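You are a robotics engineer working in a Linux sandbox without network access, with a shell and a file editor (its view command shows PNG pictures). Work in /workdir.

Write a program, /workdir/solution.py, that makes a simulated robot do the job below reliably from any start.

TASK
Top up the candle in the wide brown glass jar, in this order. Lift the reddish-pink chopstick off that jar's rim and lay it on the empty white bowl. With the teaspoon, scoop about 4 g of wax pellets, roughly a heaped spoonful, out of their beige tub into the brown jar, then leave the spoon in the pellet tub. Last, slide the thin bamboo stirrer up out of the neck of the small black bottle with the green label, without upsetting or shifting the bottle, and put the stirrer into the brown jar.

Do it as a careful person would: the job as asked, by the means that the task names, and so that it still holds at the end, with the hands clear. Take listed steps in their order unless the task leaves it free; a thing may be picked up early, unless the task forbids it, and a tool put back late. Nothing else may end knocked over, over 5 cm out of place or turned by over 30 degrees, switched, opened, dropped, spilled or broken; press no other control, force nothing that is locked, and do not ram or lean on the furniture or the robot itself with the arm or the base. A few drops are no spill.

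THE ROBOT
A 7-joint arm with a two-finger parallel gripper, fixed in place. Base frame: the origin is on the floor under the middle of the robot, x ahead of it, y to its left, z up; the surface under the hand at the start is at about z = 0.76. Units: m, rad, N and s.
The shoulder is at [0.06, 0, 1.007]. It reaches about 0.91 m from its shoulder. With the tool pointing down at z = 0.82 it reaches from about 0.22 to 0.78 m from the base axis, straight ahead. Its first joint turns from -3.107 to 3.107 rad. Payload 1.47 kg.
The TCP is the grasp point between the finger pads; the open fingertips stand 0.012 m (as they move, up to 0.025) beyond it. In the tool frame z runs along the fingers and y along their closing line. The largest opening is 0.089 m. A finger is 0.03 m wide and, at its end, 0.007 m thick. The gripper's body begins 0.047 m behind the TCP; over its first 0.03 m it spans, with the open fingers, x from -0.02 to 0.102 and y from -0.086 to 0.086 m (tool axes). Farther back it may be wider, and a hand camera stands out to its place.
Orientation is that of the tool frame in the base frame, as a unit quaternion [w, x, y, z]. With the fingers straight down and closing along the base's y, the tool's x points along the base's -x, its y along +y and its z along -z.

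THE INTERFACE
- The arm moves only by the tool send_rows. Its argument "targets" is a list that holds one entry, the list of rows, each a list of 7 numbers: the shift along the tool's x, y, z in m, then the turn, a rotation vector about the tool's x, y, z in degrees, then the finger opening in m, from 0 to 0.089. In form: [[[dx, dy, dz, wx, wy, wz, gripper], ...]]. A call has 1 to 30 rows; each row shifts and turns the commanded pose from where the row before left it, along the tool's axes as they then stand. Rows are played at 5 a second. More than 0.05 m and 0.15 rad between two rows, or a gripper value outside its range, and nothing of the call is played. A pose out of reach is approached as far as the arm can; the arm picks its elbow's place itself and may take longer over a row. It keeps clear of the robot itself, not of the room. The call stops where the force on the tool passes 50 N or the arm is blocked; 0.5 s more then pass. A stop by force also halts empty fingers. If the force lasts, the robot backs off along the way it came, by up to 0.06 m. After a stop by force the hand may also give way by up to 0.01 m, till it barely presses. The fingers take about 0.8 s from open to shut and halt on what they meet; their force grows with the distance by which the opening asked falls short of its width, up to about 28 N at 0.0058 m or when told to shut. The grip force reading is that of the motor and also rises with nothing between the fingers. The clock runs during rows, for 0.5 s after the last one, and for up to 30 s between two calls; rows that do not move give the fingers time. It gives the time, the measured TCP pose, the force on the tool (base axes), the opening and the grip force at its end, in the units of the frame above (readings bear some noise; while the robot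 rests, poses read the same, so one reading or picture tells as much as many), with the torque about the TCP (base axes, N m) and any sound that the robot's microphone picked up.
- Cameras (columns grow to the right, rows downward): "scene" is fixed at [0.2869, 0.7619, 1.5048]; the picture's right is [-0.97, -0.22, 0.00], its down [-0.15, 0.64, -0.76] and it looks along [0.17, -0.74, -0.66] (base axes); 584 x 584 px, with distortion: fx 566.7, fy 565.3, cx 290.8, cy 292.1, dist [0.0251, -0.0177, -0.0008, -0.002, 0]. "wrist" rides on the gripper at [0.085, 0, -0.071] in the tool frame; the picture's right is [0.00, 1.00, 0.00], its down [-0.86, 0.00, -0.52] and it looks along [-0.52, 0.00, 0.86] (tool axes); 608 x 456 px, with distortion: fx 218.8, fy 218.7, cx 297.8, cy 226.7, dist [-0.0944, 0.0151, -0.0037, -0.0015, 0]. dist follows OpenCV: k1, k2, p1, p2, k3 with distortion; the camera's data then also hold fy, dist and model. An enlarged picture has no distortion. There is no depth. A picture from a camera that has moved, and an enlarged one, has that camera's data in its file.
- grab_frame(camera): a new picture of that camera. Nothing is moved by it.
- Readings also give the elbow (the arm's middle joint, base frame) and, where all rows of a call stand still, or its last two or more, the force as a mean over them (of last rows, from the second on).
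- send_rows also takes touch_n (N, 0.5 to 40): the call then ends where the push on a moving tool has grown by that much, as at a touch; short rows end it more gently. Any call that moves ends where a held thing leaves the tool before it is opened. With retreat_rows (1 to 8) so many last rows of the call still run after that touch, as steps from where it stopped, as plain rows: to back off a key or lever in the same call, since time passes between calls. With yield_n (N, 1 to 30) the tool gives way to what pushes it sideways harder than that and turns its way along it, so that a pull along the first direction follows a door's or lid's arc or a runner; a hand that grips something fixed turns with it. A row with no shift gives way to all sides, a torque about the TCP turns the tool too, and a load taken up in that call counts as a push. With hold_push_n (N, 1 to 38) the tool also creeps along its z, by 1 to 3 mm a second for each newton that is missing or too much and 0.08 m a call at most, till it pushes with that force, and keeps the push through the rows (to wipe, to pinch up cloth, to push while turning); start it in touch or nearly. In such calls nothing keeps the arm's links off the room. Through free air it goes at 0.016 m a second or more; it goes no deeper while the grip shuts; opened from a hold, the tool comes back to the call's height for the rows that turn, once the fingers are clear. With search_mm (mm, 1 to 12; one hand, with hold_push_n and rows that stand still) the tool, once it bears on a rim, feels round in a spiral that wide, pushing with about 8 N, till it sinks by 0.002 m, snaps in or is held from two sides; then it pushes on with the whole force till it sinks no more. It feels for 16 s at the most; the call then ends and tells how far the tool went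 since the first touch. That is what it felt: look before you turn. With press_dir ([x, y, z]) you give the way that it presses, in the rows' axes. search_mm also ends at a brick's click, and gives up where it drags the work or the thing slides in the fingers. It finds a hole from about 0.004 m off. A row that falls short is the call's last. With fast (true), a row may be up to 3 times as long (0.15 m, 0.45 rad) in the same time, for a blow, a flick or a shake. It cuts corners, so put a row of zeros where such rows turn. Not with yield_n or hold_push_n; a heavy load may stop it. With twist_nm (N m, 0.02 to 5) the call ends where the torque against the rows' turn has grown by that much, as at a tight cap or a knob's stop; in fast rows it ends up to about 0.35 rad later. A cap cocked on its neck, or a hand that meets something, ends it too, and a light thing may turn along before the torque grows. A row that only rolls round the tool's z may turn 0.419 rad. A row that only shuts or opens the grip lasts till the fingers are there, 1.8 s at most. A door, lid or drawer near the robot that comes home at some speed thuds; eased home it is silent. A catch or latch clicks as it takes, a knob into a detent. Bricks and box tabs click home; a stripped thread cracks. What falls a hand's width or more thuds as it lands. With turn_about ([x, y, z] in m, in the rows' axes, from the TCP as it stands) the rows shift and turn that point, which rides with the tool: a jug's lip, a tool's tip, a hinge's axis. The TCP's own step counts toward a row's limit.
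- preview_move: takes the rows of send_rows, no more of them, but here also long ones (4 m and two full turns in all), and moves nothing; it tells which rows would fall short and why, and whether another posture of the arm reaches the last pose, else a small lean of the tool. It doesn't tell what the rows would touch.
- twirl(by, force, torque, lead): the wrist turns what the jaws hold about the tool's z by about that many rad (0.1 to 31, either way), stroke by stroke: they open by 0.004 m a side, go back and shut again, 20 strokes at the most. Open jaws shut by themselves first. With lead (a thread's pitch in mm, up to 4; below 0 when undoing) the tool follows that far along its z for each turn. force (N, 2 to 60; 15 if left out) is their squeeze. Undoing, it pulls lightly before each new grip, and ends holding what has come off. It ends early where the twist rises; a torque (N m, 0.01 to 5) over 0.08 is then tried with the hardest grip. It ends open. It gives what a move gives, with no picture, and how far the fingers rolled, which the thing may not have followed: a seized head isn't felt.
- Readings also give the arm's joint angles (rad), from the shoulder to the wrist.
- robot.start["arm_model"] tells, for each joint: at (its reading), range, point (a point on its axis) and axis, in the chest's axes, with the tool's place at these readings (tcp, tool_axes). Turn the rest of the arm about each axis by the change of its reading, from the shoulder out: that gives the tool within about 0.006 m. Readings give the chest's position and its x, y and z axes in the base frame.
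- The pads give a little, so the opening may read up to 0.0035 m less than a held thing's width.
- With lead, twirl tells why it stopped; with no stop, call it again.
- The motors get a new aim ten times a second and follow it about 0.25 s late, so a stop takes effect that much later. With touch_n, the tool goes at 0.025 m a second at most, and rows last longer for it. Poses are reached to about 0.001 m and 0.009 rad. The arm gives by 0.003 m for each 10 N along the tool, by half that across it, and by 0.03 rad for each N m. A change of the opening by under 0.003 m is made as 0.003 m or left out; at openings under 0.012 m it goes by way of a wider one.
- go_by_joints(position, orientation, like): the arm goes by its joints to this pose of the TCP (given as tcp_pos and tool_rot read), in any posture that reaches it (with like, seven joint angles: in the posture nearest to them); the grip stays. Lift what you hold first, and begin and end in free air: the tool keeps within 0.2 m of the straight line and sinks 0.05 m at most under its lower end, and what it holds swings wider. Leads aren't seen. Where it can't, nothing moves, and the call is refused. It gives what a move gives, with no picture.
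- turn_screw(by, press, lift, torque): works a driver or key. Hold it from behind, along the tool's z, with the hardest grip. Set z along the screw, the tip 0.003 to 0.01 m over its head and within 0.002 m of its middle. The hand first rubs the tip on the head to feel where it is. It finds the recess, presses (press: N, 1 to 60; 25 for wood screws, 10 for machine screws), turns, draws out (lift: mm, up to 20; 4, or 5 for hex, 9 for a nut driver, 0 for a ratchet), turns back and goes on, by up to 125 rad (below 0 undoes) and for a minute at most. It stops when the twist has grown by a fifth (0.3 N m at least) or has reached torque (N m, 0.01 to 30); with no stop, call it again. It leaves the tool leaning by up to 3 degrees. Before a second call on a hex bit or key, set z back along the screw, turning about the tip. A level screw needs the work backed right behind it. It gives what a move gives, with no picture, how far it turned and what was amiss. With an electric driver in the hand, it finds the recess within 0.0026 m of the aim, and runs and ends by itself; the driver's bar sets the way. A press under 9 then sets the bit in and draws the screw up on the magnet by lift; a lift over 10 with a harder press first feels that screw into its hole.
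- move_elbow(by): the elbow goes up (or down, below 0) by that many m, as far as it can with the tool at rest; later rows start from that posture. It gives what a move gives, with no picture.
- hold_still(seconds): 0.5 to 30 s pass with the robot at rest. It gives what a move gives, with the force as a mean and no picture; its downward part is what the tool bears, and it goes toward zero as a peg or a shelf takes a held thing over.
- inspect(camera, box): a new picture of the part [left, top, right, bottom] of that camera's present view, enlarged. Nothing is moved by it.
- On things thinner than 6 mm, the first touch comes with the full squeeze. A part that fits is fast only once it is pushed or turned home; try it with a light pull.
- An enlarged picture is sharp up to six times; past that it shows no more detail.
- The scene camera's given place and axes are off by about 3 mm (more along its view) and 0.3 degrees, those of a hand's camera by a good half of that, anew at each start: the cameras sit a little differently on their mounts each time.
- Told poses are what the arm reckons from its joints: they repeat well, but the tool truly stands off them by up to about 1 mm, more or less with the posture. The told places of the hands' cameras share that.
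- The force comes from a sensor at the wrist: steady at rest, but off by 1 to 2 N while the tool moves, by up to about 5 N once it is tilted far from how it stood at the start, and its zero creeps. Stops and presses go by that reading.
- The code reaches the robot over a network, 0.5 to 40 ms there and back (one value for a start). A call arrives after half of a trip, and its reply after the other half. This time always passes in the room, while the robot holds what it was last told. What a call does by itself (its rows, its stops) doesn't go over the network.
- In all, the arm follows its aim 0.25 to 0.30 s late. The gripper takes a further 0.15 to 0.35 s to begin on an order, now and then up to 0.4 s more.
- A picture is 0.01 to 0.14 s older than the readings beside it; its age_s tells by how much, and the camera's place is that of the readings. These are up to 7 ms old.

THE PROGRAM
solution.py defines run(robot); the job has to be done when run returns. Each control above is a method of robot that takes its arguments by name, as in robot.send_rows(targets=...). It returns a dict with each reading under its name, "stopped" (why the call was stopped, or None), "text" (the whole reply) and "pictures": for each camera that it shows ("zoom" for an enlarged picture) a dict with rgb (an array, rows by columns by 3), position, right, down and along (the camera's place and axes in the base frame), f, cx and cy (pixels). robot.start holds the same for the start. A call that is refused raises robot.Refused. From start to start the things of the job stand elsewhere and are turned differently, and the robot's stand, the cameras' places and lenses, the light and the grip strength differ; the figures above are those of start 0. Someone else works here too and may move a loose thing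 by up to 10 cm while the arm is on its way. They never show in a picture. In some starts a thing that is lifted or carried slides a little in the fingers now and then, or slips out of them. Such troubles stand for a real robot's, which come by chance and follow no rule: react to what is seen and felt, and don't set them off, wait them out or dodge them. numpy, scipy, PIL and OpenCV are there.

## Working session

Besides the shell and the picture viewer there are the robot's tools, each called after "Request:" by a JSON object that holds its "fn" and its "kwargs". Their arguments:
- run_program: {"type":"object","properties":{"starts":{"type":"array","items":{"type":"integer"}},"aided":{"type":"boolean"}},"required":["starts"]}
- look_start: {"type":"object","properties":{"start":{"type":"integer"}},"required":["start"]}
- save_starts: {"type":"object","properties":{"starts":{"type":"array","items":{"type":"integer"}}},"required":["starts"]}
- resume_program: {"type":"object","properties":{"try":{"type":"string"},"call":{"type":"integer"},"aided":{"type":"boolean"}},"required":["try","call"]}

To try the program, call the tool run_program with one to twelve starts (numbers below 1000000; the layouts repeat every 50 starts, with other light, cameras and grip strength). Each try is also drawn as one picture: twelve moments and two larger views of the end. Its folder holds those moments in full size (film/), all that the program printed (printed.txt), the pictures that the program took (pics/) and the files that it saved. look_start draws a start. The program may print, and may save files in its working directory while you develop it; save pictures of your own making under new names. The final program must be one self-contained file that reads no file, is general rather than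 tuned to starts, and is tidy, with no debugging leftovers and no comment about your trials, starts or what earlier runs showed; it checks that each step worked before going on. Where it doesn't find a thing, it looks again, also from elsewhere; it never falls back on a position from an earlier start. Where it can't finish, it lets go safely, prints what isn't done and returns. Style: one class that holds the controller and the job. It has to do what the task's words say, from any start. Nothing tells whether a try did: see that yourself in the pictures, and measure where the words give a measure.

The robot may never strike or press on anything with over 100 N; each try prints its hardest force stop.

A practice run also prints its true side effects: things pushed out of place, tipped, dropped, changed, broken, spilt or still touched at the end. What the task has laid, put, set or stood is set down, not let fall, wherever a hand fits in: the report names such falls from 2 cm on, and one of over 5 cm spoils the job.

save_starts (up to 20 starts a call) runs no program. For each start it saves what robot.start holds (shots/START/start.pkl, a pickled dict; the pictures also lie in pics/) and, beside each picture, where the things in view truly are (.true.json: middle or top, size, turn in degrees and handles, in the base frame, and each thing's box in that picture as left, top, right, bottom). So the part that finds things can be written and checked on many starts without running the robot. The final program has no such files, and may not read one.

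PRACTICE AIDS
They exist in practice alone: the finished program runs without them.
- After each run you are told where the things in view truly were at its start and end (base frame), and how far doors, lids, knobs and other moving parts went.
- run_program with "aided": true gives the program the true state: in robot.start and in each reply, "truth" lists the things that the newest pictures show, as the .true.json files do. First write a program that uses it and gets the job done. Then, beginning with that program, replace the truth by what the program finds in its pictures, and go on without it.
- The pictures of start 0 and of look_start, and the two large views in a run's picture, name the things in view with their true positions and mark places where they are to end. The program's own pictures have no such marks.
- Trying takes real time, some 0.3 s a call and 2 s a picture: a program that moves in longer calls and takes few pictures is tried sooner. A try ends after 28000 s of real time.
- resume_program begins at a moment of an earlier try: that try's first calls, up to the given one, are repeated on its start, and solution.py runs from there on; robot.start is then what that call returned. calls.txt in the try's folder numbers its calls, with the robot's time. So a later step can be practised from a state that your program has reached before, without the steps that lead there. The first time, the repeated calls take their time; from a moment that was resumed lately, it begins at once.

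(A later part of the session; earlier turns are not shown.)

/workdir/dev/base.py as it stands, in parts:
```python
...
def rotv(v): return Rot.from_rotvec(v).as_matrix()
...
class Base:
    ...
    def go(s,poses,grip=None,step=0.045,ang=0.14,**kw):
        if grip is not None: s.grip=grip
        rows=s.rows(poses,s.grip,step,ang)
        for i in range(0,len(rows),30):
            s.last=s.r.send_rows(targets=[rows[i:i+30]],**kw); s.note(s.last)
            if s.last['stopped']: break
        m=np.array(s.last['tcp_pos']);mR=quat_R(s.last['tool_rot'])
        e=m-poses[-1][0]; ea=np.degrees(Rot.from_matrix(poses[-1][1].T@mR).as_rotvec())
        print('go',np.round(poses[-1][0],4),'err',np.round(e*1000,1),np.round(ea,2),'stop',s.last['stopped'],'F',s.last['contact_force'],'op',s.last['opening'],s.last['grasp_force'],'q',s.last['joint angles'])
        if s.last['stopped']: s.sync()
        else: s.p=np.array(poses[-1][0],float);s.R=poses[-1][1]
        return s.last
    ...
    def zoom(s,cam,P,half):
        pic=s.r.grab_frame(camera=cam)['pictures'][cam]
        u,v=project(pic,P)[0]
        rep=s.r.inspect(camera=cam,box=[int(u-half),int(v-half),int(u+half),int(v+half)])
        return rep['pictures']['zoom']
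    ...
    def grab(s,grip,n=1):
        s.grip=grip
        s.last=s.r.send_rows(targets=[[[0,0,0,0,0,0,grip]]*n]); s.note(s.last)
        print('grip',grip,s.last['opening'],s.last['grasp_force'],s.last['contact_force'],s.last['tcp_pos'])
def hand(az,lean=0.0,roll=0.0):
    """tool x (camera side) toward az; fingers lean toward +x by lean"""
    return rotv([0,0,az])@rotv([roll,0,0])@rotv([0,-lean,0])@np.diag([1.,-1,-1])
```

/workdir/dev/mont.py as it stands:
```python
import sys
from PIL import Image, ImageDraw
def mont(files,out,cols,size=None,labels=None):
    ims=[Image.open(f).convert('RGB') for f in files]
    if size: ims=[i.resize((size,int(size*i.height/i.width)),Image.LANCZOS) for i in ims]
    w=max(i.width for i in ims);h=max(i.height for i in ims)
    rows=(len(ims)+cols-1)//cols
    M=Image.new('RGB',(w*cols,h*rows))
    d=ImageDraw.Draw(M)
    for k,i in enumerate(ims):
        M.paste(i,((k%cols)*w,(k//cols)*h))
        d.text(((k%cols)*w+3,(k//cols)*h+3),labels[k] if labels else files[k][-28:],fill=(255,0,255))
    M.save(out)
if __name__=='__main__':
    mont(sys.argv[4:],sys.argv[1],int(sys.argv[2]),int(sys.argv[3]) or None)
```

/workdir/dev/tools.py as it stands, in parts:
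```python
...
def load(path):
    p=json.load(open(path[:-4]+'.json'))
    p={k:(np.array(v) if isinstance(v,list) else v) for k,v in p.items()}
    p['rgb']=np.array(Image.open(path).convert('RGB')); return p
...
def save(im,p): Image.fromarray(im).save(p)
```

View /workdir/dev/m1.png

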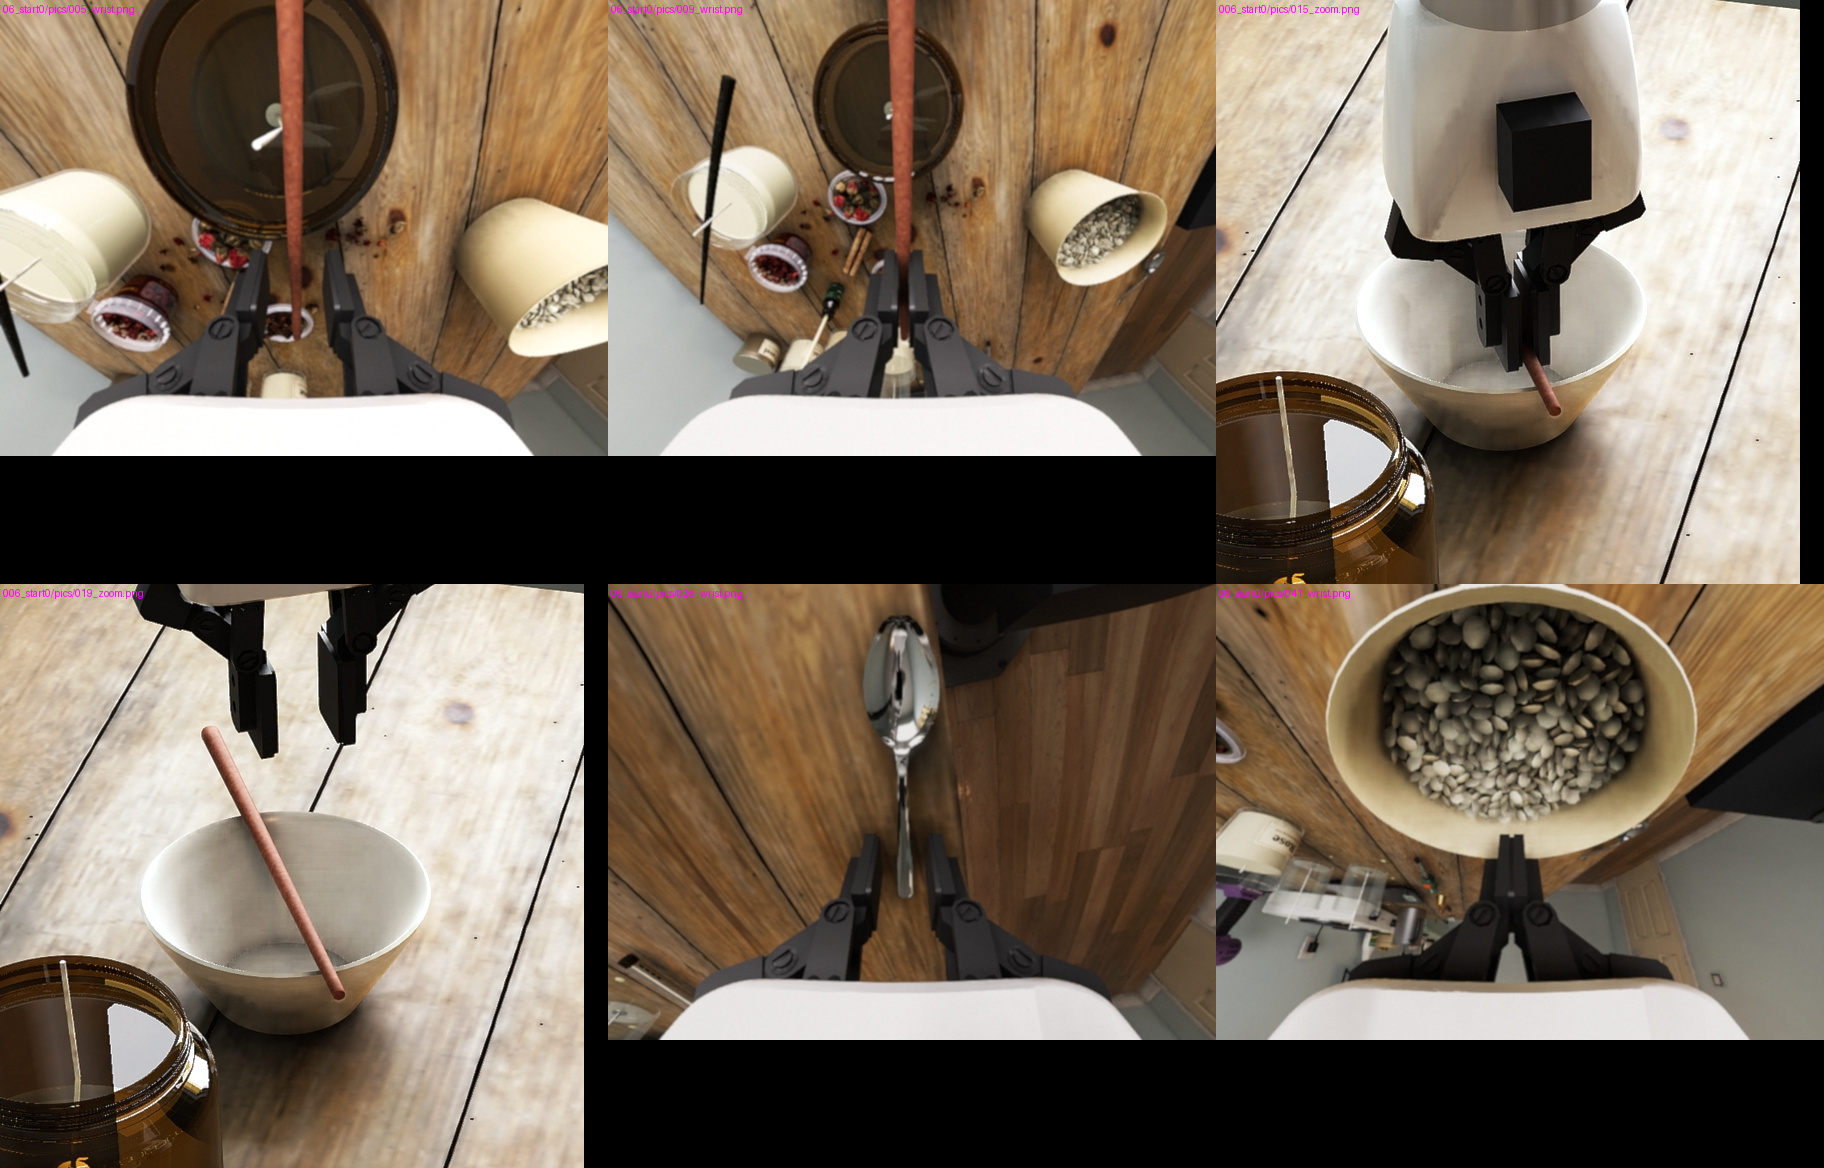

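```bash
cd /workdir; cat > dev/e4.py <<'E'
D=np.radians
def show(b,*names):
    for n in names: print('   T',{k:v for k,v in b.truth.get(n).items() if k not in('size','handles')})
def run(robot):
    b=Base(robot)
    T={'teaspoon':np.array([0.247,0.289,0.767]),'tub':np.array([0.419,0.1,0.804]),'jar':np.array([0.609,-0.057,0.817])}
    Z=np.array([0,0,1.])
    yaw=D(-101.3); ex=np.array([np.cos(yaw),np.sin(yaw),0])
    beta=D(5); R=hand(yaw,beta)
    tip=T['teaspoon']-ex*0.016; tip[2]=0.76+0.015*np.sin(beta)
    g=tip-R[:,2]*0.025
    b.go([(g+Z*0.05,R),(g+Z*0.008,R)],grip=0.024,step=0.03)
    b.go([(g-Z*0.005,R)],step=0.002,touch_n=2.0)
    b.go([(b.p+Z*0.0005,R)])
    b.grab(0.0,1); b.grab(0.0,2)
    b.r.grab_frame(camera='wrist')
    g=b.p.copy()
    b.go([(g+Z*0.01,R)],step=0.004)
    b.go([(g+Z*0.15,R)],step=0.03)
    b.r.grab_frame(camera='wrist'); b.zoom('scene',b.p,60); show(b,'teaspoon')
    if b.last['opening']<0.002: return
    Rs=rotv([0,0,yaw]); ps=T['teaspoon']+ex*0.047; ps[2]=0.77   # spoon bowl centre at rim level
    Rh=Rs.T@R; ph=Rs.T@(g-ps)
    pickle.dump((Rh,ph),open('/workdir/dev/hold.pkl','wb'))
    def sp(c,az,pitch,roll=0):
        S=rotv([0,0,az])@rotv([0,D(pitch),0])@rotv([D(roll),0,0])
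        return (np.array(c)+S@ph,S@Rh)
    tub=T['tub']; az=D(-90); e=np.array([np.cos(az),np.sin(az),0])
    def at(u,z,pitch): return sp([*(tub+e*u)[:2],z],az,pitch)
    b.go([at(0,0.92,0)])
    print('MARK')
    b.go([at(-0.005,0.86,45)])
    b.go([at(-0.005,0.830,45)],step=0.006); b.r.grab_frame(camera='wrist')
    b.go([at(0.008,0.813,42),at(0.026,0.813,33)],step=0.004,ang=0.04); b.r.grab_frame(camera='wrist');b.zoom('scene',tub+Z*0.04,50);show(b,'teaspoon','wax pellet tub')
    b.go([at(0.028,0.822,28),at(0.028,0.832,21)],step=0.004,ang=0.04); b.r.grab_frame(camera='wrist');b.zoom('scene',tub+Z*0.04,50);show(b,'teaspoon','wax pellet tub')
    b.go([at(0.028,0.845,12),at(0.024,0.865,0)],step=0.004,ang=0.04); b.r.grab_frame(camera='wrist');b.zoom('scene',tub+Z*0.04,50);show(b,'teaspoon','wax pellet tub')
    b.go([at(0.0,0.90,0)],step=0.01)
    b.zoom('wrist',[*tub[:2],0.90],76)
    jar=T['jar']; az=D(-60); e=np.array([np.cos(az),np.sin(az),0]); n=np.array([-e[1],e[0],0])
    c=jar-e*0.012-n*0.020
    b.go([sp([*c[:2],0.90],az,0)],step=0.015,ang=0.06)
    b.zoom('wrist',[*c[:2],0.90],76)
    b.go([sp([*c[:2],0.862],az,0)],step=0.01,ang=0.06)
    for pitch in (15,30,45,60):
        b.go([sp([*c[:2],0.862],az,pitch)],step=0.01,ang=0.06)
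        b.zoom('wrist',[*c[:2],0.862],76); show(b,'teaspoon','amber candle jar')
    b.go([sp([*c[:2],0.92],az,30)],step=0.02)
    b.zoom('scene',jar,50)
E
sed -i "s/'stop',s.last\['stopped'\],/'stop',str(s.last['stopped'])[:50],/" dev/base.py
cat dev/base.py dev/kin.py dev/e4.py > solution.py
```

```text
(no output)
```

Request:
{"fn": "resume_program", "kwargs": {"try": "006_start0", "call": 20, "aided": true}}

```text
start 0: the program ran to its end; ended at 61 s after 49 calls; force stops 0; side effects: spoon is still touched; picture: runs/007_start0/film.png
truly, at the start (base frame, m): rosewood chopstick middle [0.602, -0.034, 0.843], turned 77.0 degrees; weighing bowl middle [0.556, -0.205, 0.788], turned -90.0 degrees; teaspoon middle [0.247, 0.289, 0.767], turned -102.0 degrees; wax pellet tub middle [0.419, 0.1, 0.804], turned -124.0 degrees; amber candle jar middle [0.609, -0.057, 0.817], turned -90.0 degrees; bamboo stirrer middle [0.762, 0.164, 0.838], turned 78.0 degrees; oil bottle middle [0.763, 0.17, 0.79], turned -102.0 degrees
truly, at the end (base frame, m): rosewood chopstick middle [0.567, -0.224, 0.82], turned 120.0 degrees; weighing bowl middle [0.556, -0.205, 0.788], turned -90.0 degrees; teaspoon middle [0.565, -0.022, 0.942], turned -60.0 degrees; wax pellet tub middle [0.419, 0.099, 0.804], turned -124.0 degrees; amber candle jar middle [0.609, -0.057, 0.817], turned -90.0 degrees; bamboo stirrer middle [0.762, 0.164, 0.838], turned 78.0 degrees; oil bottle middle [0.763, 0.17, 0.79], turned -102.0 degrees; rose petal middle [0.562, 0.049, 0.763], turned 11.0 degrees; rose petal middle [0.621, 0.007, 0.762], turned 7.0 degrees; rose petal middle [0.587, 0.048, 0.763], turned -57.0 degrees; rose petal middle [0.571, 0.055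, 0.763], turned -80.0 degrees; rose petal middle [0.529, 0.054, 0.763], turned 8.0 degrees; rose petal middle [0.544, 0.068, 0.763], turned 6.0 degrees; rose petal middle [0.645, -0.006, 0.762], turned -51.0 degrees; rose bud middle [0.651, 0.024, 0.765], turned -79.0 degrees; rose bud middle [0.66, 0.012, 0.765], turned -78.0 degrees
truly, parts that move: lighter key slides from 0 (shut) to 4 (open) mm: -0 at the start, -0 to -0 on the way, -0 at the end
', 'centre': [0.419, 0.123, 0.863], 'yaw': -90.0, 'tilt': 4, 'foot_top_z': [0.853, 0.874]}
   T {'name': 'wax pellet tub', 'centre': [0.419, 0.099, 0.804], 'yaw': -124.0, 'tilt': 0, 'foot_top_z': [0.76, 0.848]}
go [0.4189 0.1654 0.9169] err [-0.4  0.1 -0.5] [ 0.4  -0.06  0.1 ] stop None F [0.0, -0.2, -0.3] op 0.0077 28.4 q [0.714, -0.166, -0.234, 2.361, -0.141, 0.981, 2.136]
go [0.5529 0.     0.9169] err [-0.1 -1.1 -0.4] [ 0.34 -0.04  0.23] stop None F [0.0, -0.3, -0.2] op 0.0077 27.8 q [0.483, 0.108, -0.469, 2.091, -0.03, 0.906, 1.086]
go [0.5529 0.     0.8789] err [-0.2 -0.3  0. ] [ 0.34 -0.04  0.23] stop None F [-0.2, 0.0, -0.2] op 0.0077 27.7 q [0.471, 0.169, -0.459, 2.138, 0.002, 0.803, 1.068]
go [ 0.5562 -0.0057  0.8953] err [ 0.  -0.4 -0.9] [ 0.28 -0.09  0.11] stop None F [-0.2, -0.4, -0.4] op 0.0077 27.9 q [0.389, 0.265, -0.501, 1.944, 0.309, 1.086, 0.785]
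   T {'name': 'teaspoon', 'centre': [0.563, -0.017, 0.872], 'yaw': -60.0, 'tilt': 13, 'foot_top_z': [0.85, 0.895]}
   T {'name': 'amber candle jar', 'centre': [0.609, -0.057, 0.817], 'yaw': -90.0, 'tilt': 0, 'foot_top_z': [0.76, 0.873]}
go [ 0.5615 -0.0149  0.9094] err [-0.6 -0.1 -0.3] [ 0.09  0.1  -0.33] stop None F [-0.3, -0.4, -0.7] op 0.0077 27.9 q [0.22, 0.41, -0.473, 1.712, 0.497, 1.408, 0.627]
   T {'name': 'teaspoon', 'centre': [0.565, -0.021, 0.885], 'yaw': -60.0, 'tilt': 27, 'foot_top_z': [0.846, 0.923]}
   T {'name': 'amber candle jar', 'centre': [0.609, -0.057, 0.817], 'yaw': -90.0, 'tilt': 0, 'foot_top_z': [0.76, 0.873]}
go [ 0.5684 -0.0269  0.9202] err [-0.7 -1.1 -0.2] [ 0.22 -0.17 -0.29] stop None F [-0.2, 0.1, -0.7] op 0.0077 27.6 q [0.021, 0.607, -0.419, 1.435, 0.646, 1.744, 0.557]
   T {'name': 'teaspoon', 'centre': [0.568, -0.028, 0.894], 'yaw': -60.0, 'tilt': 43, 'foot_top_z': [0.841, 0.947]}
   T {'name': 'amber candle jar', 'centre': [0.609, -0.057, 0.817], 'yaw': -90.0, 'tilt': 0, 'foot_top_z': [0.76, 0.873]}
go [ 0.5765 -0.041   0.9271] err [ 0.1 -0.3 -0.7] [ 0.02 -0.28 -0.28] stop None F [-0.2, -0.1, -0.6] op 0.0077 27.9 q [-0.178, 0.853, -0.33, 1.098, 0.777, 2.056, 0.595]
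   T {'name': 'teaspoon', 'centre': [0.573, -0.036, 0.902], 'yaw': -59.0, 'tilt': 58, 'foot_top_z': [0.839, 0.965]}
   T {'name': 'amber candle jar', 'centre': [0.609, -0.057, 0.817], 'yaw': -90.0, 'tilt': 0, 'foot_top_z': [0.76, 0.873]}
go [ 0.5615 -0.0149  0.9674] err [-0.5 -0.8 -0.1] [ 0.26 -0.12 -0.2 ] stop None F [-0.3, 0.0, -0.5] op 0.0077 28.3 q [0.195, 0.358, -0.463, 1.614, 0.464, 1.539, 0.684]
```

```bash
cd /workdir; cut -c1-190 runs/007_start0/printed.txt | head -26; P=runs/007_start0/pics; ls $P | grep png | tr '\n' ' '; python3 dev/mont.py dev/m1.png 4 456 $(ls $P/*_zoom.png | tail -11) $(ls $P/*_wrist.png | tail -10 | head -5)
```

```text
go [0.2506 0.3068 0.7942] err [-0.2  0.2  0.1] [-0.06  0.14 -0.09] stop None F [0.0, -0.2, 0.1] op 0.0248 0.1 q [0.887, 0.031, 0.14, 2.56, -0.054, 0.635, 2.838]
go [0.2506 0.3068 0.7812] err [-0.1  0.3  5.2] [-0.06  0.14 -0.09] stop stopped in row 7: the force on the tool changed by F [0.3, -0.1, 1.2] op 0.018 0.5 q [0.885, 0.054, 0.14, 2.566, -0.06
go [0.2505 0.3071 0.7869] err [-0.2  0.  -0.4] [ 0.41 -0.07 -0.07] stop None F [-0.1, -0.1, 0.2] op 0.024 0.1 q [0.888, 0.051, 0.14, 2.571, -0.075, 0.599, 2.857]
grip 0.0 0.008 28.1 [-0.1, 0.1, 0.3] [0.2504, 0.3071, 0.7864]
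grip 0.0 0.008 27.8 [-0.1, 0.0, 0.0] [0.2504, 0.3071, 0.7864]
go [0.2505 0.3071 0.7969] err [ 0.1 -0.1 -0.1] [ 0.39 -0.23 -0.07] stop None F [0.0, 0.1, -0.5] op 0.008 28.7 q [0.887, 0.019, 0.141, 2.567, -0.063, 0.634, 2.848]
go [0.2505 0.3071 0.9369] err [ 0.  -0.5 -0.2] [ 0.39 -0.23 -0.07] stop None F [0.2, -0.1, -0.3] op 0.008 28.4 q [0.871, -0.274, 0.154, 2.396, 0.007, 1.093, 2.78]
   T {'name': 'teaspoon', 'centre': [0.247, 0.288, 0.918], 'yaw': -102.0, 'tilt': 0, 'foot_top_z': [0.91, 0.925]}
go [0.4189 0.1654 0.9369] err [-0.2  0.6  0.2] [ 0.33 -0.14 -0.07] stop None F [0.0, -0.1, -0.3] op 0.008 27.9 q [0.635, -0.188, -0.154, 2.325, -0.124, 1.044, 2.117]
MARK
go [0.4189 0.1393 0.9182] err [-0.2  0.7 -0.7] [ 0.1  -0.2  -0.21] stop None F [-0.1, -0.2, -0.5] op 0.008 27.7 q [0.798, -0.309, -0.731, 2.559, 0.672, 0.869, 1.196]
go [0.4189 0.1393 0.8882] err [ 0.   0.5 -0.1] [ 0.2  -0.1  -0.16] stop None F [0.0, -0.2, 0.7] op 0.008 28.1 q [0.833, -0.222, -0.768, 2.573, 0.775, 0.834, 1.079]
go [0.4189 0.1197 0.8628] err [0.1 0.1 0.3] [ 0.22 -0.25 -0.14] stop None F [-0.2, 0.6, -0.2] op 0.0077 27.9 q [0.789, -0.195, -0.677, 2.595, 0.579, 0.719, 1.241]
   T {'name': 'teaspoon', 'centre': [0.419, 0.114, 0.839], 'yaw': -90.0, 'tilt': 29, 'foot_top_z': [0.799, 0.879]}
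   T {'name': 'wax pellet tub', 'centre': [0.419, 0.1, 0.804], 'yaw': -124.0, 'tilt': 0, 'foot_top_z': [0.76, 0.848]}
go [0.4189 0.127  0.8712] err [ 0.5 -0.1 -0.2] [ 0.4  -0.18 -0.06] stop None F [-0.4, -0.2, -0.4] op 0.0077 27.9 q [0.728, -0.215, -0.506, 2.578, 0.267, 0.698, 1.597]
   T {'name': 'teaspoon', 'centre': [0.42, 0.116, 0.848], 'yaw': -90.0, 'tilt': 19, 'foot_top_z': [0.818, 0.877]}
   T {'name': 'wax pellet tub', 'centre': [0.419, 0.099, 0.804], 'yaw': -124.0, 'tilt': 0, 'foot_top_z': [0.76, 0.848]}
go [0.4189 0.1414 0.8819] err [ 0.1  0.1 -0.7] [ 0.4  -0.06  0.1 ] stop None F [-0.2, 0.0, -0.2] op 0.0077 28.2 q [0.693, -0.141, -0.276, 2.449, -0.159, 0.864, 2.096]
   T {'name': 'teaspoon', 'centre': [0.419, 0.123, 0.863], 'yaw': -90.0, 'tilt': 4, 'foot_top_z': [0.853, 0.874]}
   T {'name': 'wax pellet tub', 'centre': [0.419, 0.099, 0.804], 'yaw': -124.0, 'tilt': 0, 'foot_top_z': [0.76, 0.848]}
go [0.4189 0.1654 0.9169] err [-0.4  0.1 -0.5] [ 0.4  -0.06  0.1 ] stop None F [0.0, -0.2, -0.3] op 0.0077 28.4 q [0.714, -0.166, -0.234, 2.361, -0.141, 0.981, 2.136]
go [0.5529 0.     0.9169] err [-0.1 -1.1 -0.4] [ 0.34 -0.04  0.23] stop None F [0.0, -0.3, -0.2] op 0.0077 27.8 q [0.483, 0.108, -0.469, 2.091, -0.03, 0.906, 1.086]
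go [0.5529 0.     0.8789] err [-0.2 -0.3  0. ] [ 0.34 -0.04  0.23] stop None F [-0.2, 0.0, -0.2] op 0.0077 27.7 q [0.471, 0.169, -0.459, 2.138, 0.002, 0.803, 1.068]
go [ 0.5562 -0.0057  0.8953] err [ 0.  -0.4 -0.9] [ 0.28 -0.09  0.11] stop None F [-0.2, -0.4, -0.4] op 0.0077 27.9 q [0.389, 0.265, -0.501, 1.944, 0.309, 1.086, 0.785]
   T {'name': 'teaspoon', 'centre': [0.563, -0.017, 0.872], 'yaw': -60.0, 'tilt': 13, 'foot_top_z': [0.85, 0.895]}
032_wrist.png 035_wrist.png 036_scene.png 037_zoom.png 042_wrist.png 044_wrist.png 045_scene.png 046_zoom.png 048_wrist.png 049_scene.png 050_zoom.png 052_wrist.png 053_scene.png 054_zoom.png 056_wrist.png 057_zoom.png 060_wrist.png 061_zoom.png 064_wrist.png 065_zoom.png 067_wrist.png 068_zoom.png 071_wrist.png 072_zoom.png 074_wrist.png 075_zoom.png 077_scene.png 078_zoom.png 
```

View /workdir/dev/m1.png

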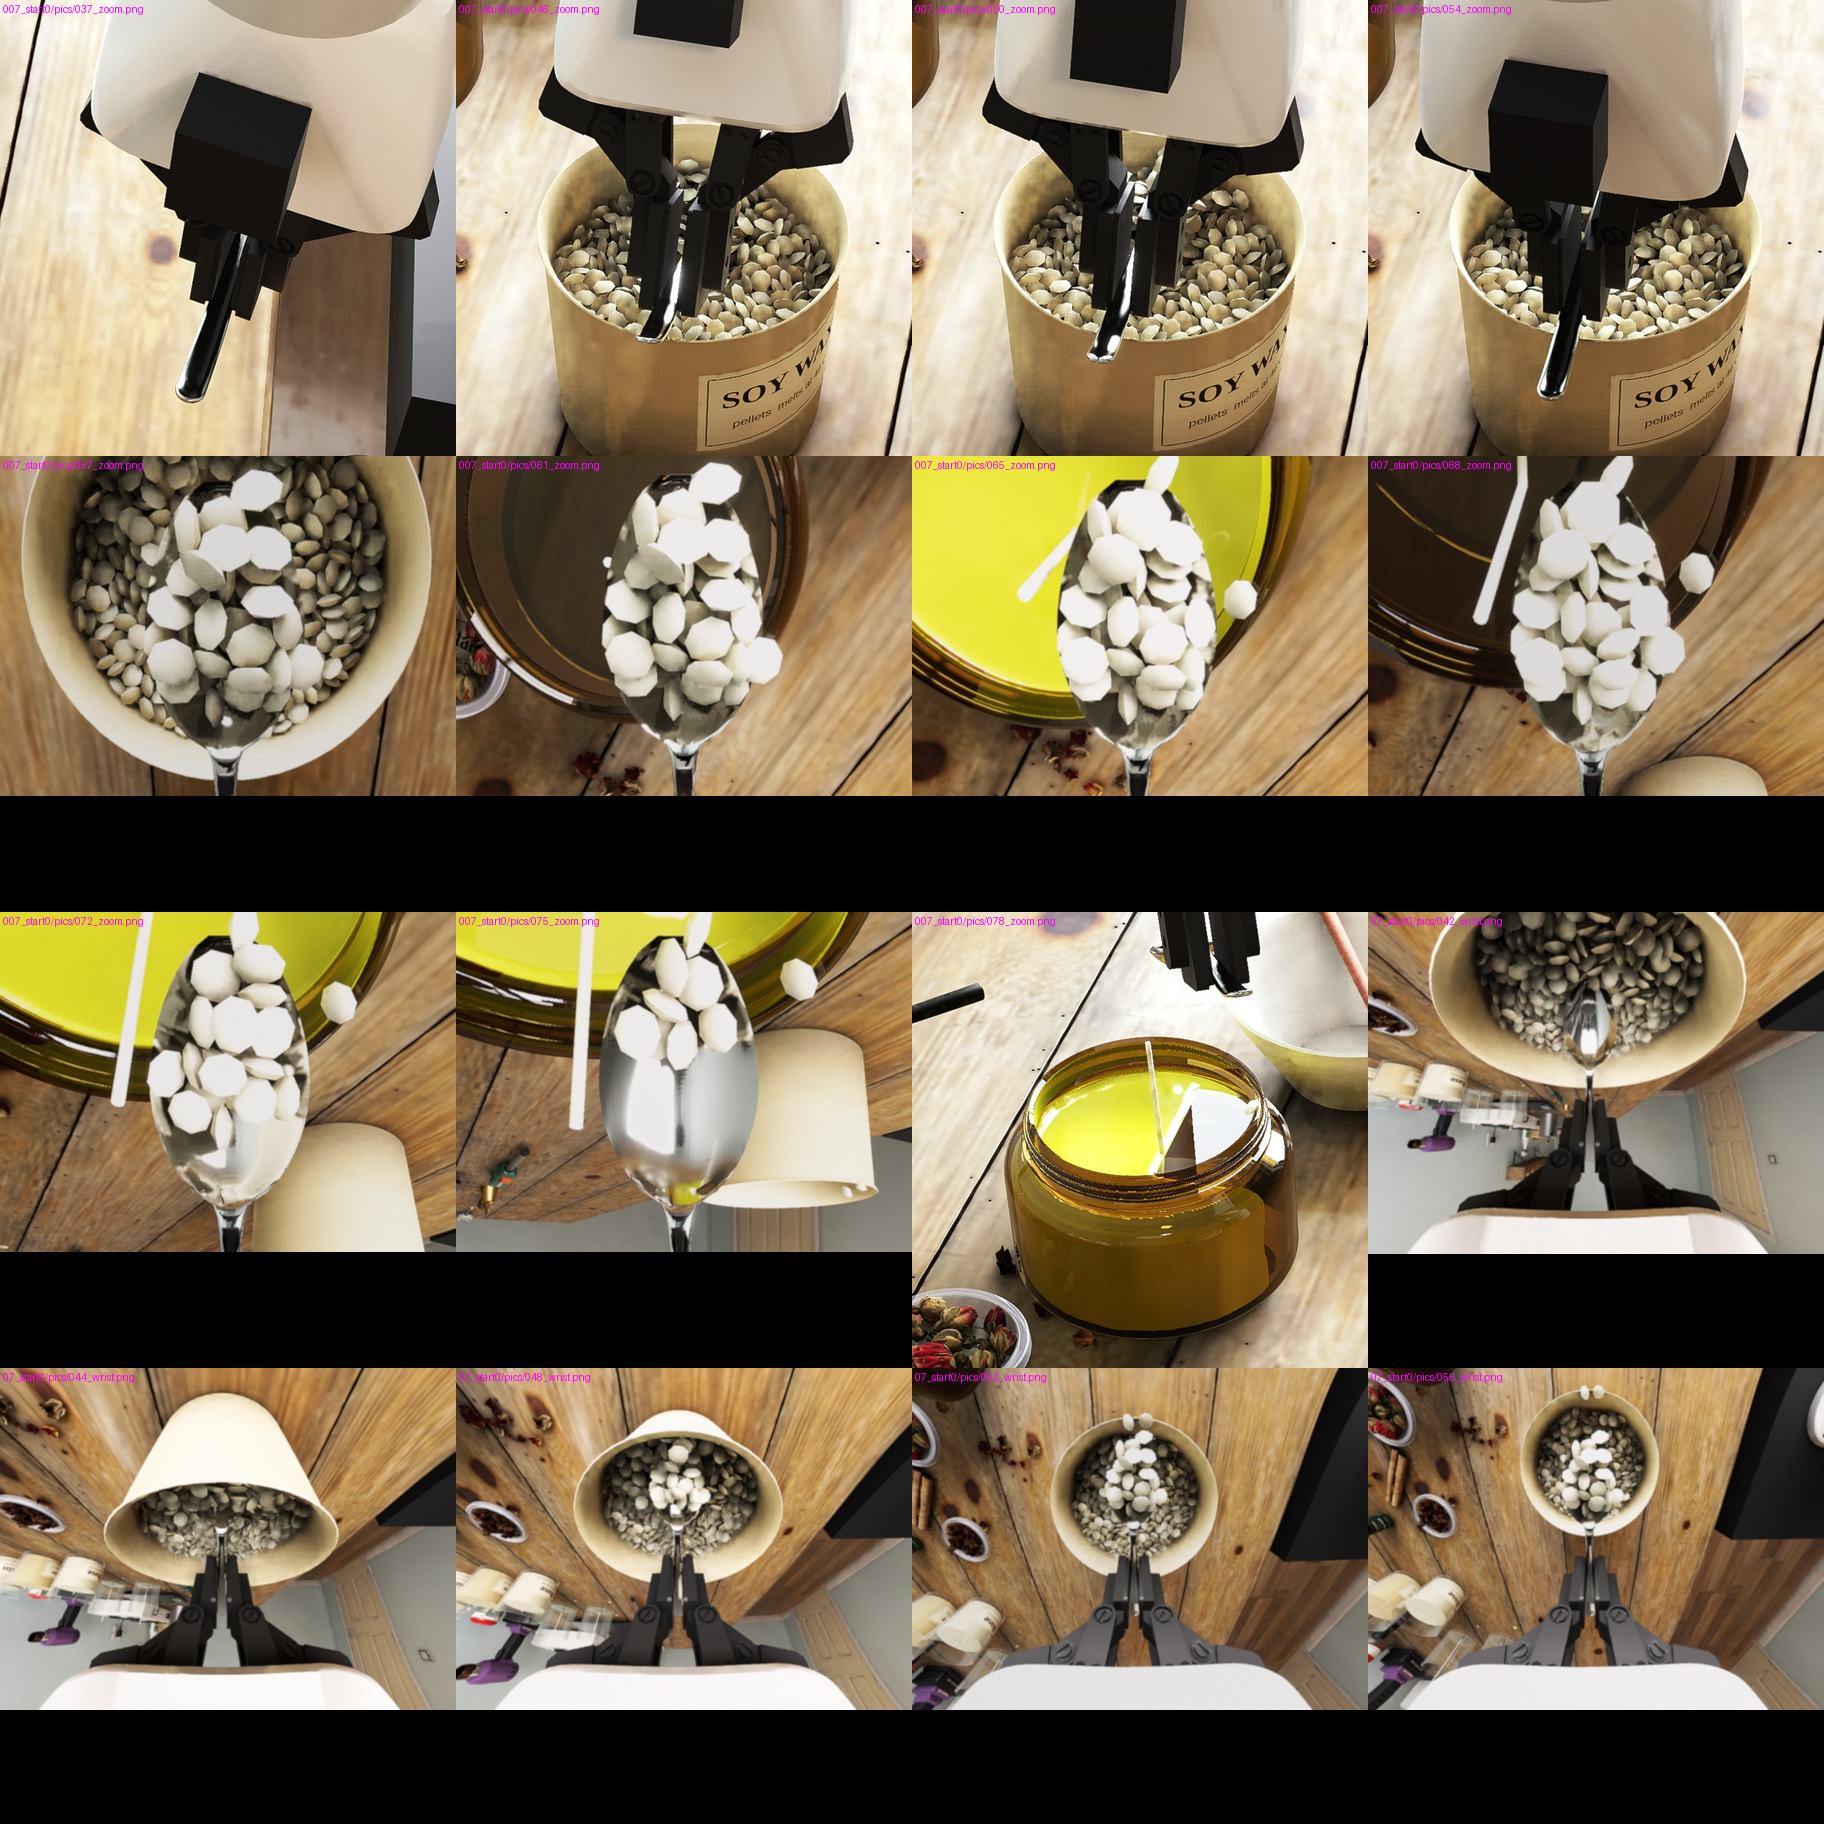

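View /workdir/runs/007_start0/film.png

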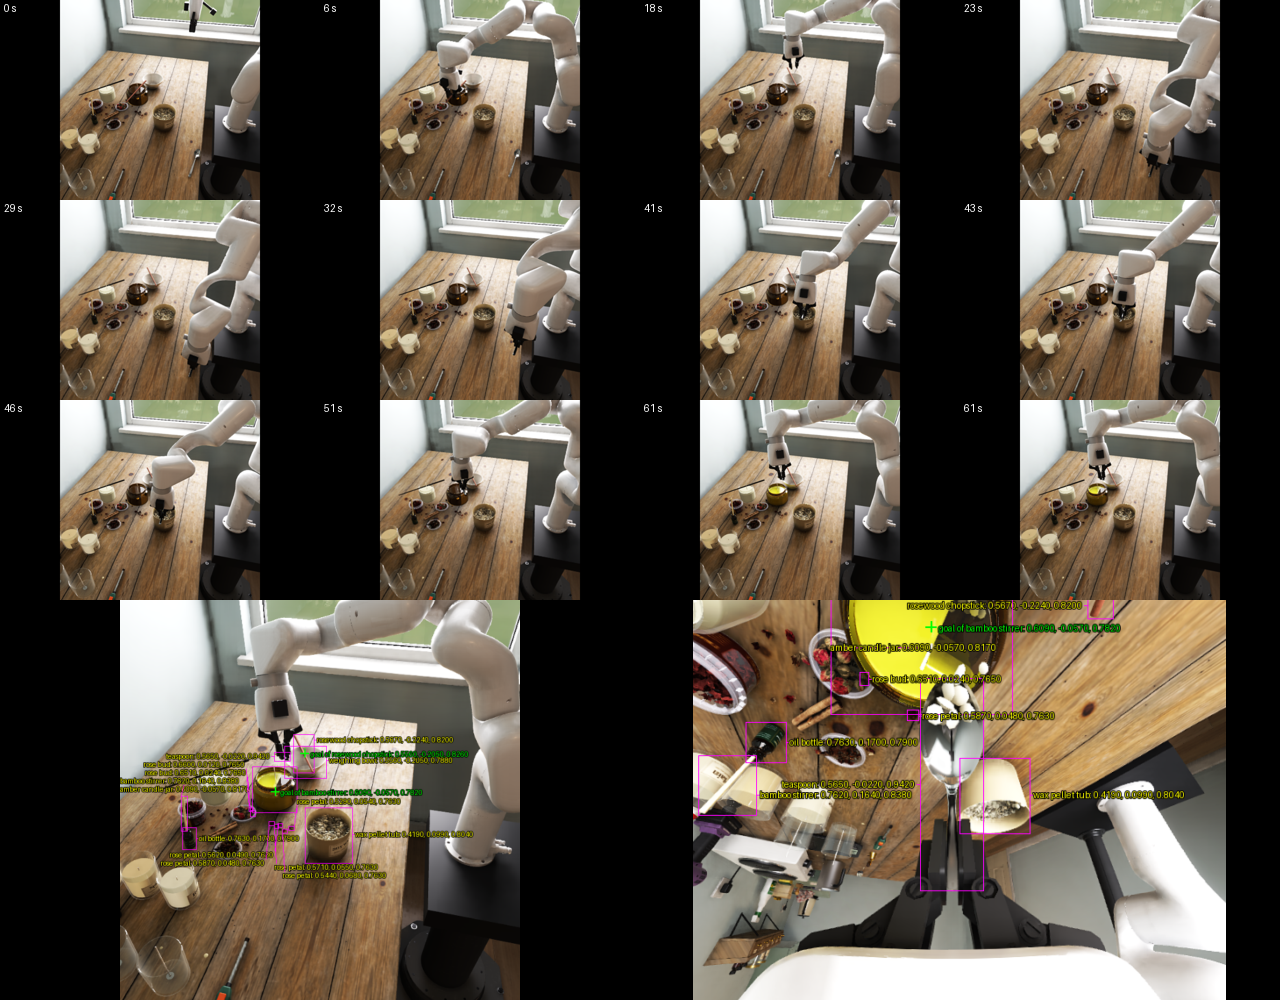

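```bash
cd /workdir; cat runs/007_start0/calls.txt | tr '\n' ';' | cut -c1-1800; ls runs/007_start0 runs/007_start0/film
```

```text
1 1.6 s send_rows;2 3.8 s go_by_joints;3 6.3 s send_rows;4 6.4 s grab_frame;5 7.7 s send_rows;6 8.7 s send_rows;7 10.3 s send_rows;8 10.3 s grab_frame;9 10.3 s grab_frame;10 10.4 s inspect;11 12.6 s send_rows;12 14.6 s send_rows;13 14.7 s grab_frame;14 14.7 s inspect;15 16.1 s send_rows;16 17.6 s send_rows;17 17.7 s grab_frame;18 17.7 s inspect;19 19.3 s go_by_joints;20 21.8 s go_by_joints;21 23.4 s send_rows;22 25.2 s send_rows;23 26.5 s send_rows;24 27.9 s send_rows;25 28.9 s send_rows;26 28.9 s grab_frame;27 30.1 s send_rows;28 31.7 s send_rows;29 31.7 s grab_frame;30 31.7 s grab_frame;31 31.8 s inspect;32 34.2 s send_rows;33 36.2 s send_rows;34 37.9 s send_rows;35 38.0 s grab_frame;36 41.3 s send_rows;37 41.4 s grab_frame;38 41.4 s grab_frame;39 41.4 s inspect;40 43.4 s send_rows;41 43.4 s grab_frame;42 43.5 s grab_frame;43 43.5 s inspect;44 46.1 s send_rows;45 46.1 s grab_frame;46 46.1 s grab_frame;47 46.2 s inspect;48 47.8 s send_rows;49 47.8 s grab_frame;50 47.8 s inspect;51 51.4 s send_rows;52 51.4 s grab_frame;53 51.4 s inspect;54 52.8 s send_rows;55 54.4 s send_rows;56 54.4 s grab_frame;57 54.4 s inspect;58 56.0 s send_rows;59 56.0 s grab_frame;60 56.1 s inspect;61 57.7 s send_rows;62 57.7 s grab_frame;63 57.7 s inspect;64 59.3 s send_rows;65 59.3 s grab_frame;66 59.4 s inspect;67 60.9 s send_rows;68 60.9 s grab_frame;69 61.0 s inspect;
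runs/007_start0:
calls.txt
film
film.png
pics
printed.txt
solution.py

runs/007_start0/film:
00_0s.png
01_6s.png
02_18s.png
03_23s.png
04_29s.png
05_32s.png
06_41s.png
07_43s.png
08_46s.png
09_51s.png
10_61s.png
11_61s.png
```

```bash
cd /workdir; cat > dev/e5.py <<'E'
D=np.radians
def run(robot):
    b=Base(robot); b.grip=0.0
    Rh,ph=pickle.load(open('/workdir/dev/hold.pkl','rb'))
    def sp(c,az,pitch,roll=0):
        S=rotv([0,0,az])@rotv([0,D(pitch),0])@rotv([D(roll),0,0])
        return (np.array(c)+S@ph,S@Rh)
    az=D(-90); c=[0.40,-0.10]
    b.go([sp([*c,0.90],az,0)],step=0.015,ang=0.06)
    b.go([sp([*c,0.82],az,0)],step=0.01,ang=0.06)
    b.zoom('wrist',[*c,0.82],90)
    b.go([sp([*c,0.82],az,30),sp([*c,0.825],az,55)],step=0.01,ang=0.08)
    for pitch in (60,70,80,90):
        b.go([sp([*c,0.825],az,pitch)],step=0.01,ang=0.06); b.r.hold_still(seconds=1.0)
        b.zoom('wrist',[*c,0.825],90)
    b.go([sp([*c,0.90],az,20)],step=0.02)
    b.go([sp([c[0],c[1]+0.04,0.90],az,0)],step=0.02)
    b.zoom('wrist',[c[0],c[1]-0.01,0.76],90)
    b.zoom('scene',[c[0],c[1]-0.01,0.76],45)
E
cat dev/base.py dev/kin.py dev/e5.py > solution.py
```

```text
(no output)
```

Request:
{"fn": "resume_program", "kwargs": {"try": "007_start0", "call": 50, "aided": true}}

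```text
start 0: the program crashed; ended at 71 s after 25 calls; force stops 0; side effects: spilled 4 ml or g; spoon is still touched; something was spilt; picture: runs/008_start0/film.png
truly, at the start (base frame, m): rosewood chopstick middle [0.602, -0.034, 0.843], turned 77.0 degrees; weighing bowl middle [0.556, -0.205, 0.788], turned -90.0 degrees; teaspoon middle [0.247, 0.289, 0.767], turned -102.0 degrees; wax pellet tub middle [0.419, 0.1, 0.804], turned -124.0 degrees; amber candle jar middle [0.609, -0.057, 0.817], turned -90.0 degrees; bamboo stirrer middle [0.762, 0.164, 0.838], turned 78.0 degrees; oil bottle middle [0.763, 0.17, 0.79], turned -102.0 degrees
truly, at the end (base frame, m): rosewood chopstick middle [0.567, -0.224, 0.82], turned 120.0 degrees; weighing bowl middle [0.556, -0.205, 0.788], turned -90.0 degrees; teaspoon middle [0.401, -0.012, 0.899], turned -90.0 degrees; wax pellet tub middle [0.419, 0.099, 0.804], turned -124.0 degrees; amber candle jar middle [0.609, -0.057, 0.817], turned -90.0 degrees; bamboo stirrer middle [0.762, 0.164, 0.838], turned 78.0 degrees; oil bottle middle [0.763, 0.17, 0.79], turned -102.0 degrees; rose petal middle [0.529, 0.054, 0.763], turned 8.0 degrees; rose petal middle [0.544, 0.068, 0.763], turned 6.0 degrees; rose petal middle [0.562, 0.049, 0.763], turned 11.0 degrees; rose petal middle [0.565, 0.041, 0.763], turned -119.0 degrees; rose petal middle [0.571, 0.055, 0.763], turned -80.0 degrees; rose petal middle [0.587, 0.048, 0.763], turned -57.0 degrees; rose bud middle [0.651, 0.024, 0.765], turned -79.0 degrees; rose bud middle [0.656, 0.035, 0.766], turned 105.0 degrees; rose bud middle [0.66, 0.012, 0.765], turned -78.0 degrees
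truly, parts that move: lighter key slides from 0 (shut) to 4 (open) mm: -0 at the start, -0 to -0 on the way, -0 at the end
go [ 0.3999 -0.0346  0.9169] err [ 0.6 -0.3  0.1] [ 0.   -0.14 -0.08] stop None F [0.0, -0.2, -0.2] op 0.0077 28.0 q [0.504, -0.435, -0.531, 2.555, -0.36, 0.998, 1.787]
go [ 0.3999 -0.0346  0.8369] err [0.3 0.3 0. ] [ 0.    0.02 -0.08] stop None F [-0.3, -0.4, -0.1] op 0.0077 27.6 q [0.503, -0.239, -0.583, 2.67, -0.342, 0.695, 1.77]
go [ 0.3999 -0.0763  0.8883] err [ 0.7  1.4 -1. ] [-0.33 -0.2   0.06] stop None F [-0.3, -0.4, -0.7] op 0.0077 27.9 q [1.234, -0.379, -1.819, 2.314, 0.389, 1.246, 0.838]
go [ 0.3999 -0.0819  0.8901] err [ 0.7  0.8 -1. ] [-0.25  0.02  0.04] stop None F [-0.1, -0.3, -0.9] op 0.0077 27.3 q [1.283, -0.473, -1.894, 2.267, 0.36, 1.29, 0.848]
go [ 0.3999 -0.0935  0.8923] err [ 0.6  0.8 -0.6] [-0.43 -0.11  0.08] stop None F [-0.1, -0.5, -0.9] op 0.0077 27.9 q [1.347, -0.648, -2.005, 2.173, 0.333, 1.389, 0.86]
go [ 0.3999 -0.1053  0.8924] err [ 0.9  0.7 -0.4] [-0.26 -0.3   0.2 ] stop None F [-0.2, -0.9, -1.2] op 0.0077 27.9 q [1.391, -0.81, -2.089, 2.073, 0.328, 1.496, 0.869]
go [ 0.3999 -0.1169  0.8904] err [ 1.4  0.2 -0.7] [-0.35 -0.3   0.1 ] stop None F [0.1, -1.2, -1.1] op 0.0077 27.4 q [1.426, -0.965, -2.152, 1.97, 0.339, 1.6, 0.874]
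go [ 0.3999 -0.0443  0.9383] err [ 1.   0.5 -0.5] [-0.07 -0.37  0.09] stop None F [0.0, -0.4, -0.5] op 0.0077 27.7 q [0.459, -0.449, -0.686, 2.48, -0.016, 1.065, 1.41]
go [0.3999 0.0054 0.9169] err [ 0.9  0.5 -0.1] [0.16 0.02 0.09] stop None F [-0.3, -0.5, -0.3] op 0.0077 27.4 q [0.429, -0.398, -0.347, 2.559, -0.264, 0.984, 1.831]
Traceback (most recent call last):
  File "solution.py", line 140, in run
    b.zoom('wrist',[c[0],c[1]-0.01,0.76],90)
    ~~~~~~^^^^^^^^^^^^^^^^^^^^^^^^^^^^^^^^^^
  File "solution.py", line 63, in zoom
    rep=s.r.inspect(camera=cam,box=[int(u-half),int(v-half),int(u+half),int(v+half)])
Refused: -12 is not a number from 0 to 456
```

```bash
cd /workdir; P=runs/008_start0/pics; ls $P | grep png | tr '\n' ' '; python3 dev/mont.py dev/m1.png 3 0 $(ls $P/*_zoom.png | tail -5) $(ls $P/*_wrist.png | tail -1)
```

```text
060_zoom.png 064_wrist.png 065_zoom.png 070_wrist.png 071_zoom.png 075_wrist.png 076_zoom.png 079_wrist.png 080_zoom.png 084_wrist.png 085_zoom.png 088_wrist.png 
```

View /workdir/dev/m1.png

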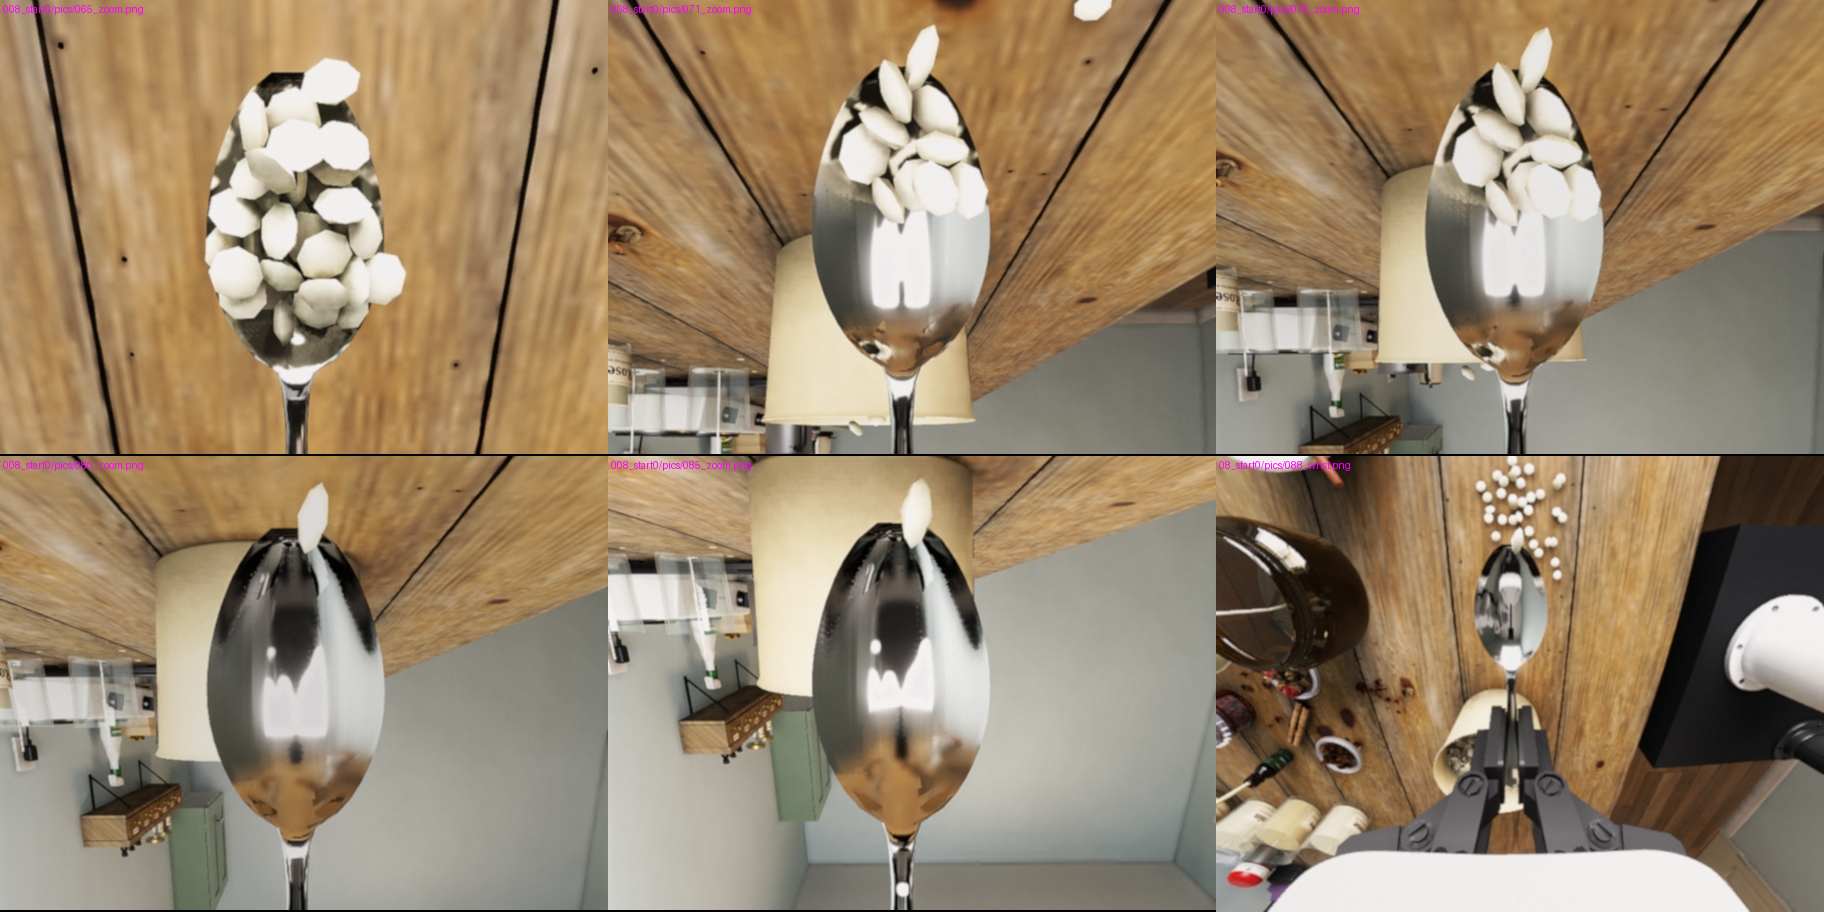

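```bash
cd /workdir; python3 - <<'E'
from PIL import Image
import glob
f=sorted(glob.glob('runs/008_start0/film/*.png'))[-1]
a=Image.open(f); print(a.size)
w=Image.open('runs/008_start0/pics/088_wrist.png').crop((230,0,380,150)).resize((750,750),Image.LANCZOS)
s=a.crop((310,220,410,320)).resize((750,750),Image.LANCZOS)
M=Image.new('RGB',(1500,750));M.paste(w,(0,0));M.paste(s,(750,0));M.save('dev/m1.png')
E
```

```text
(640, 400)
```

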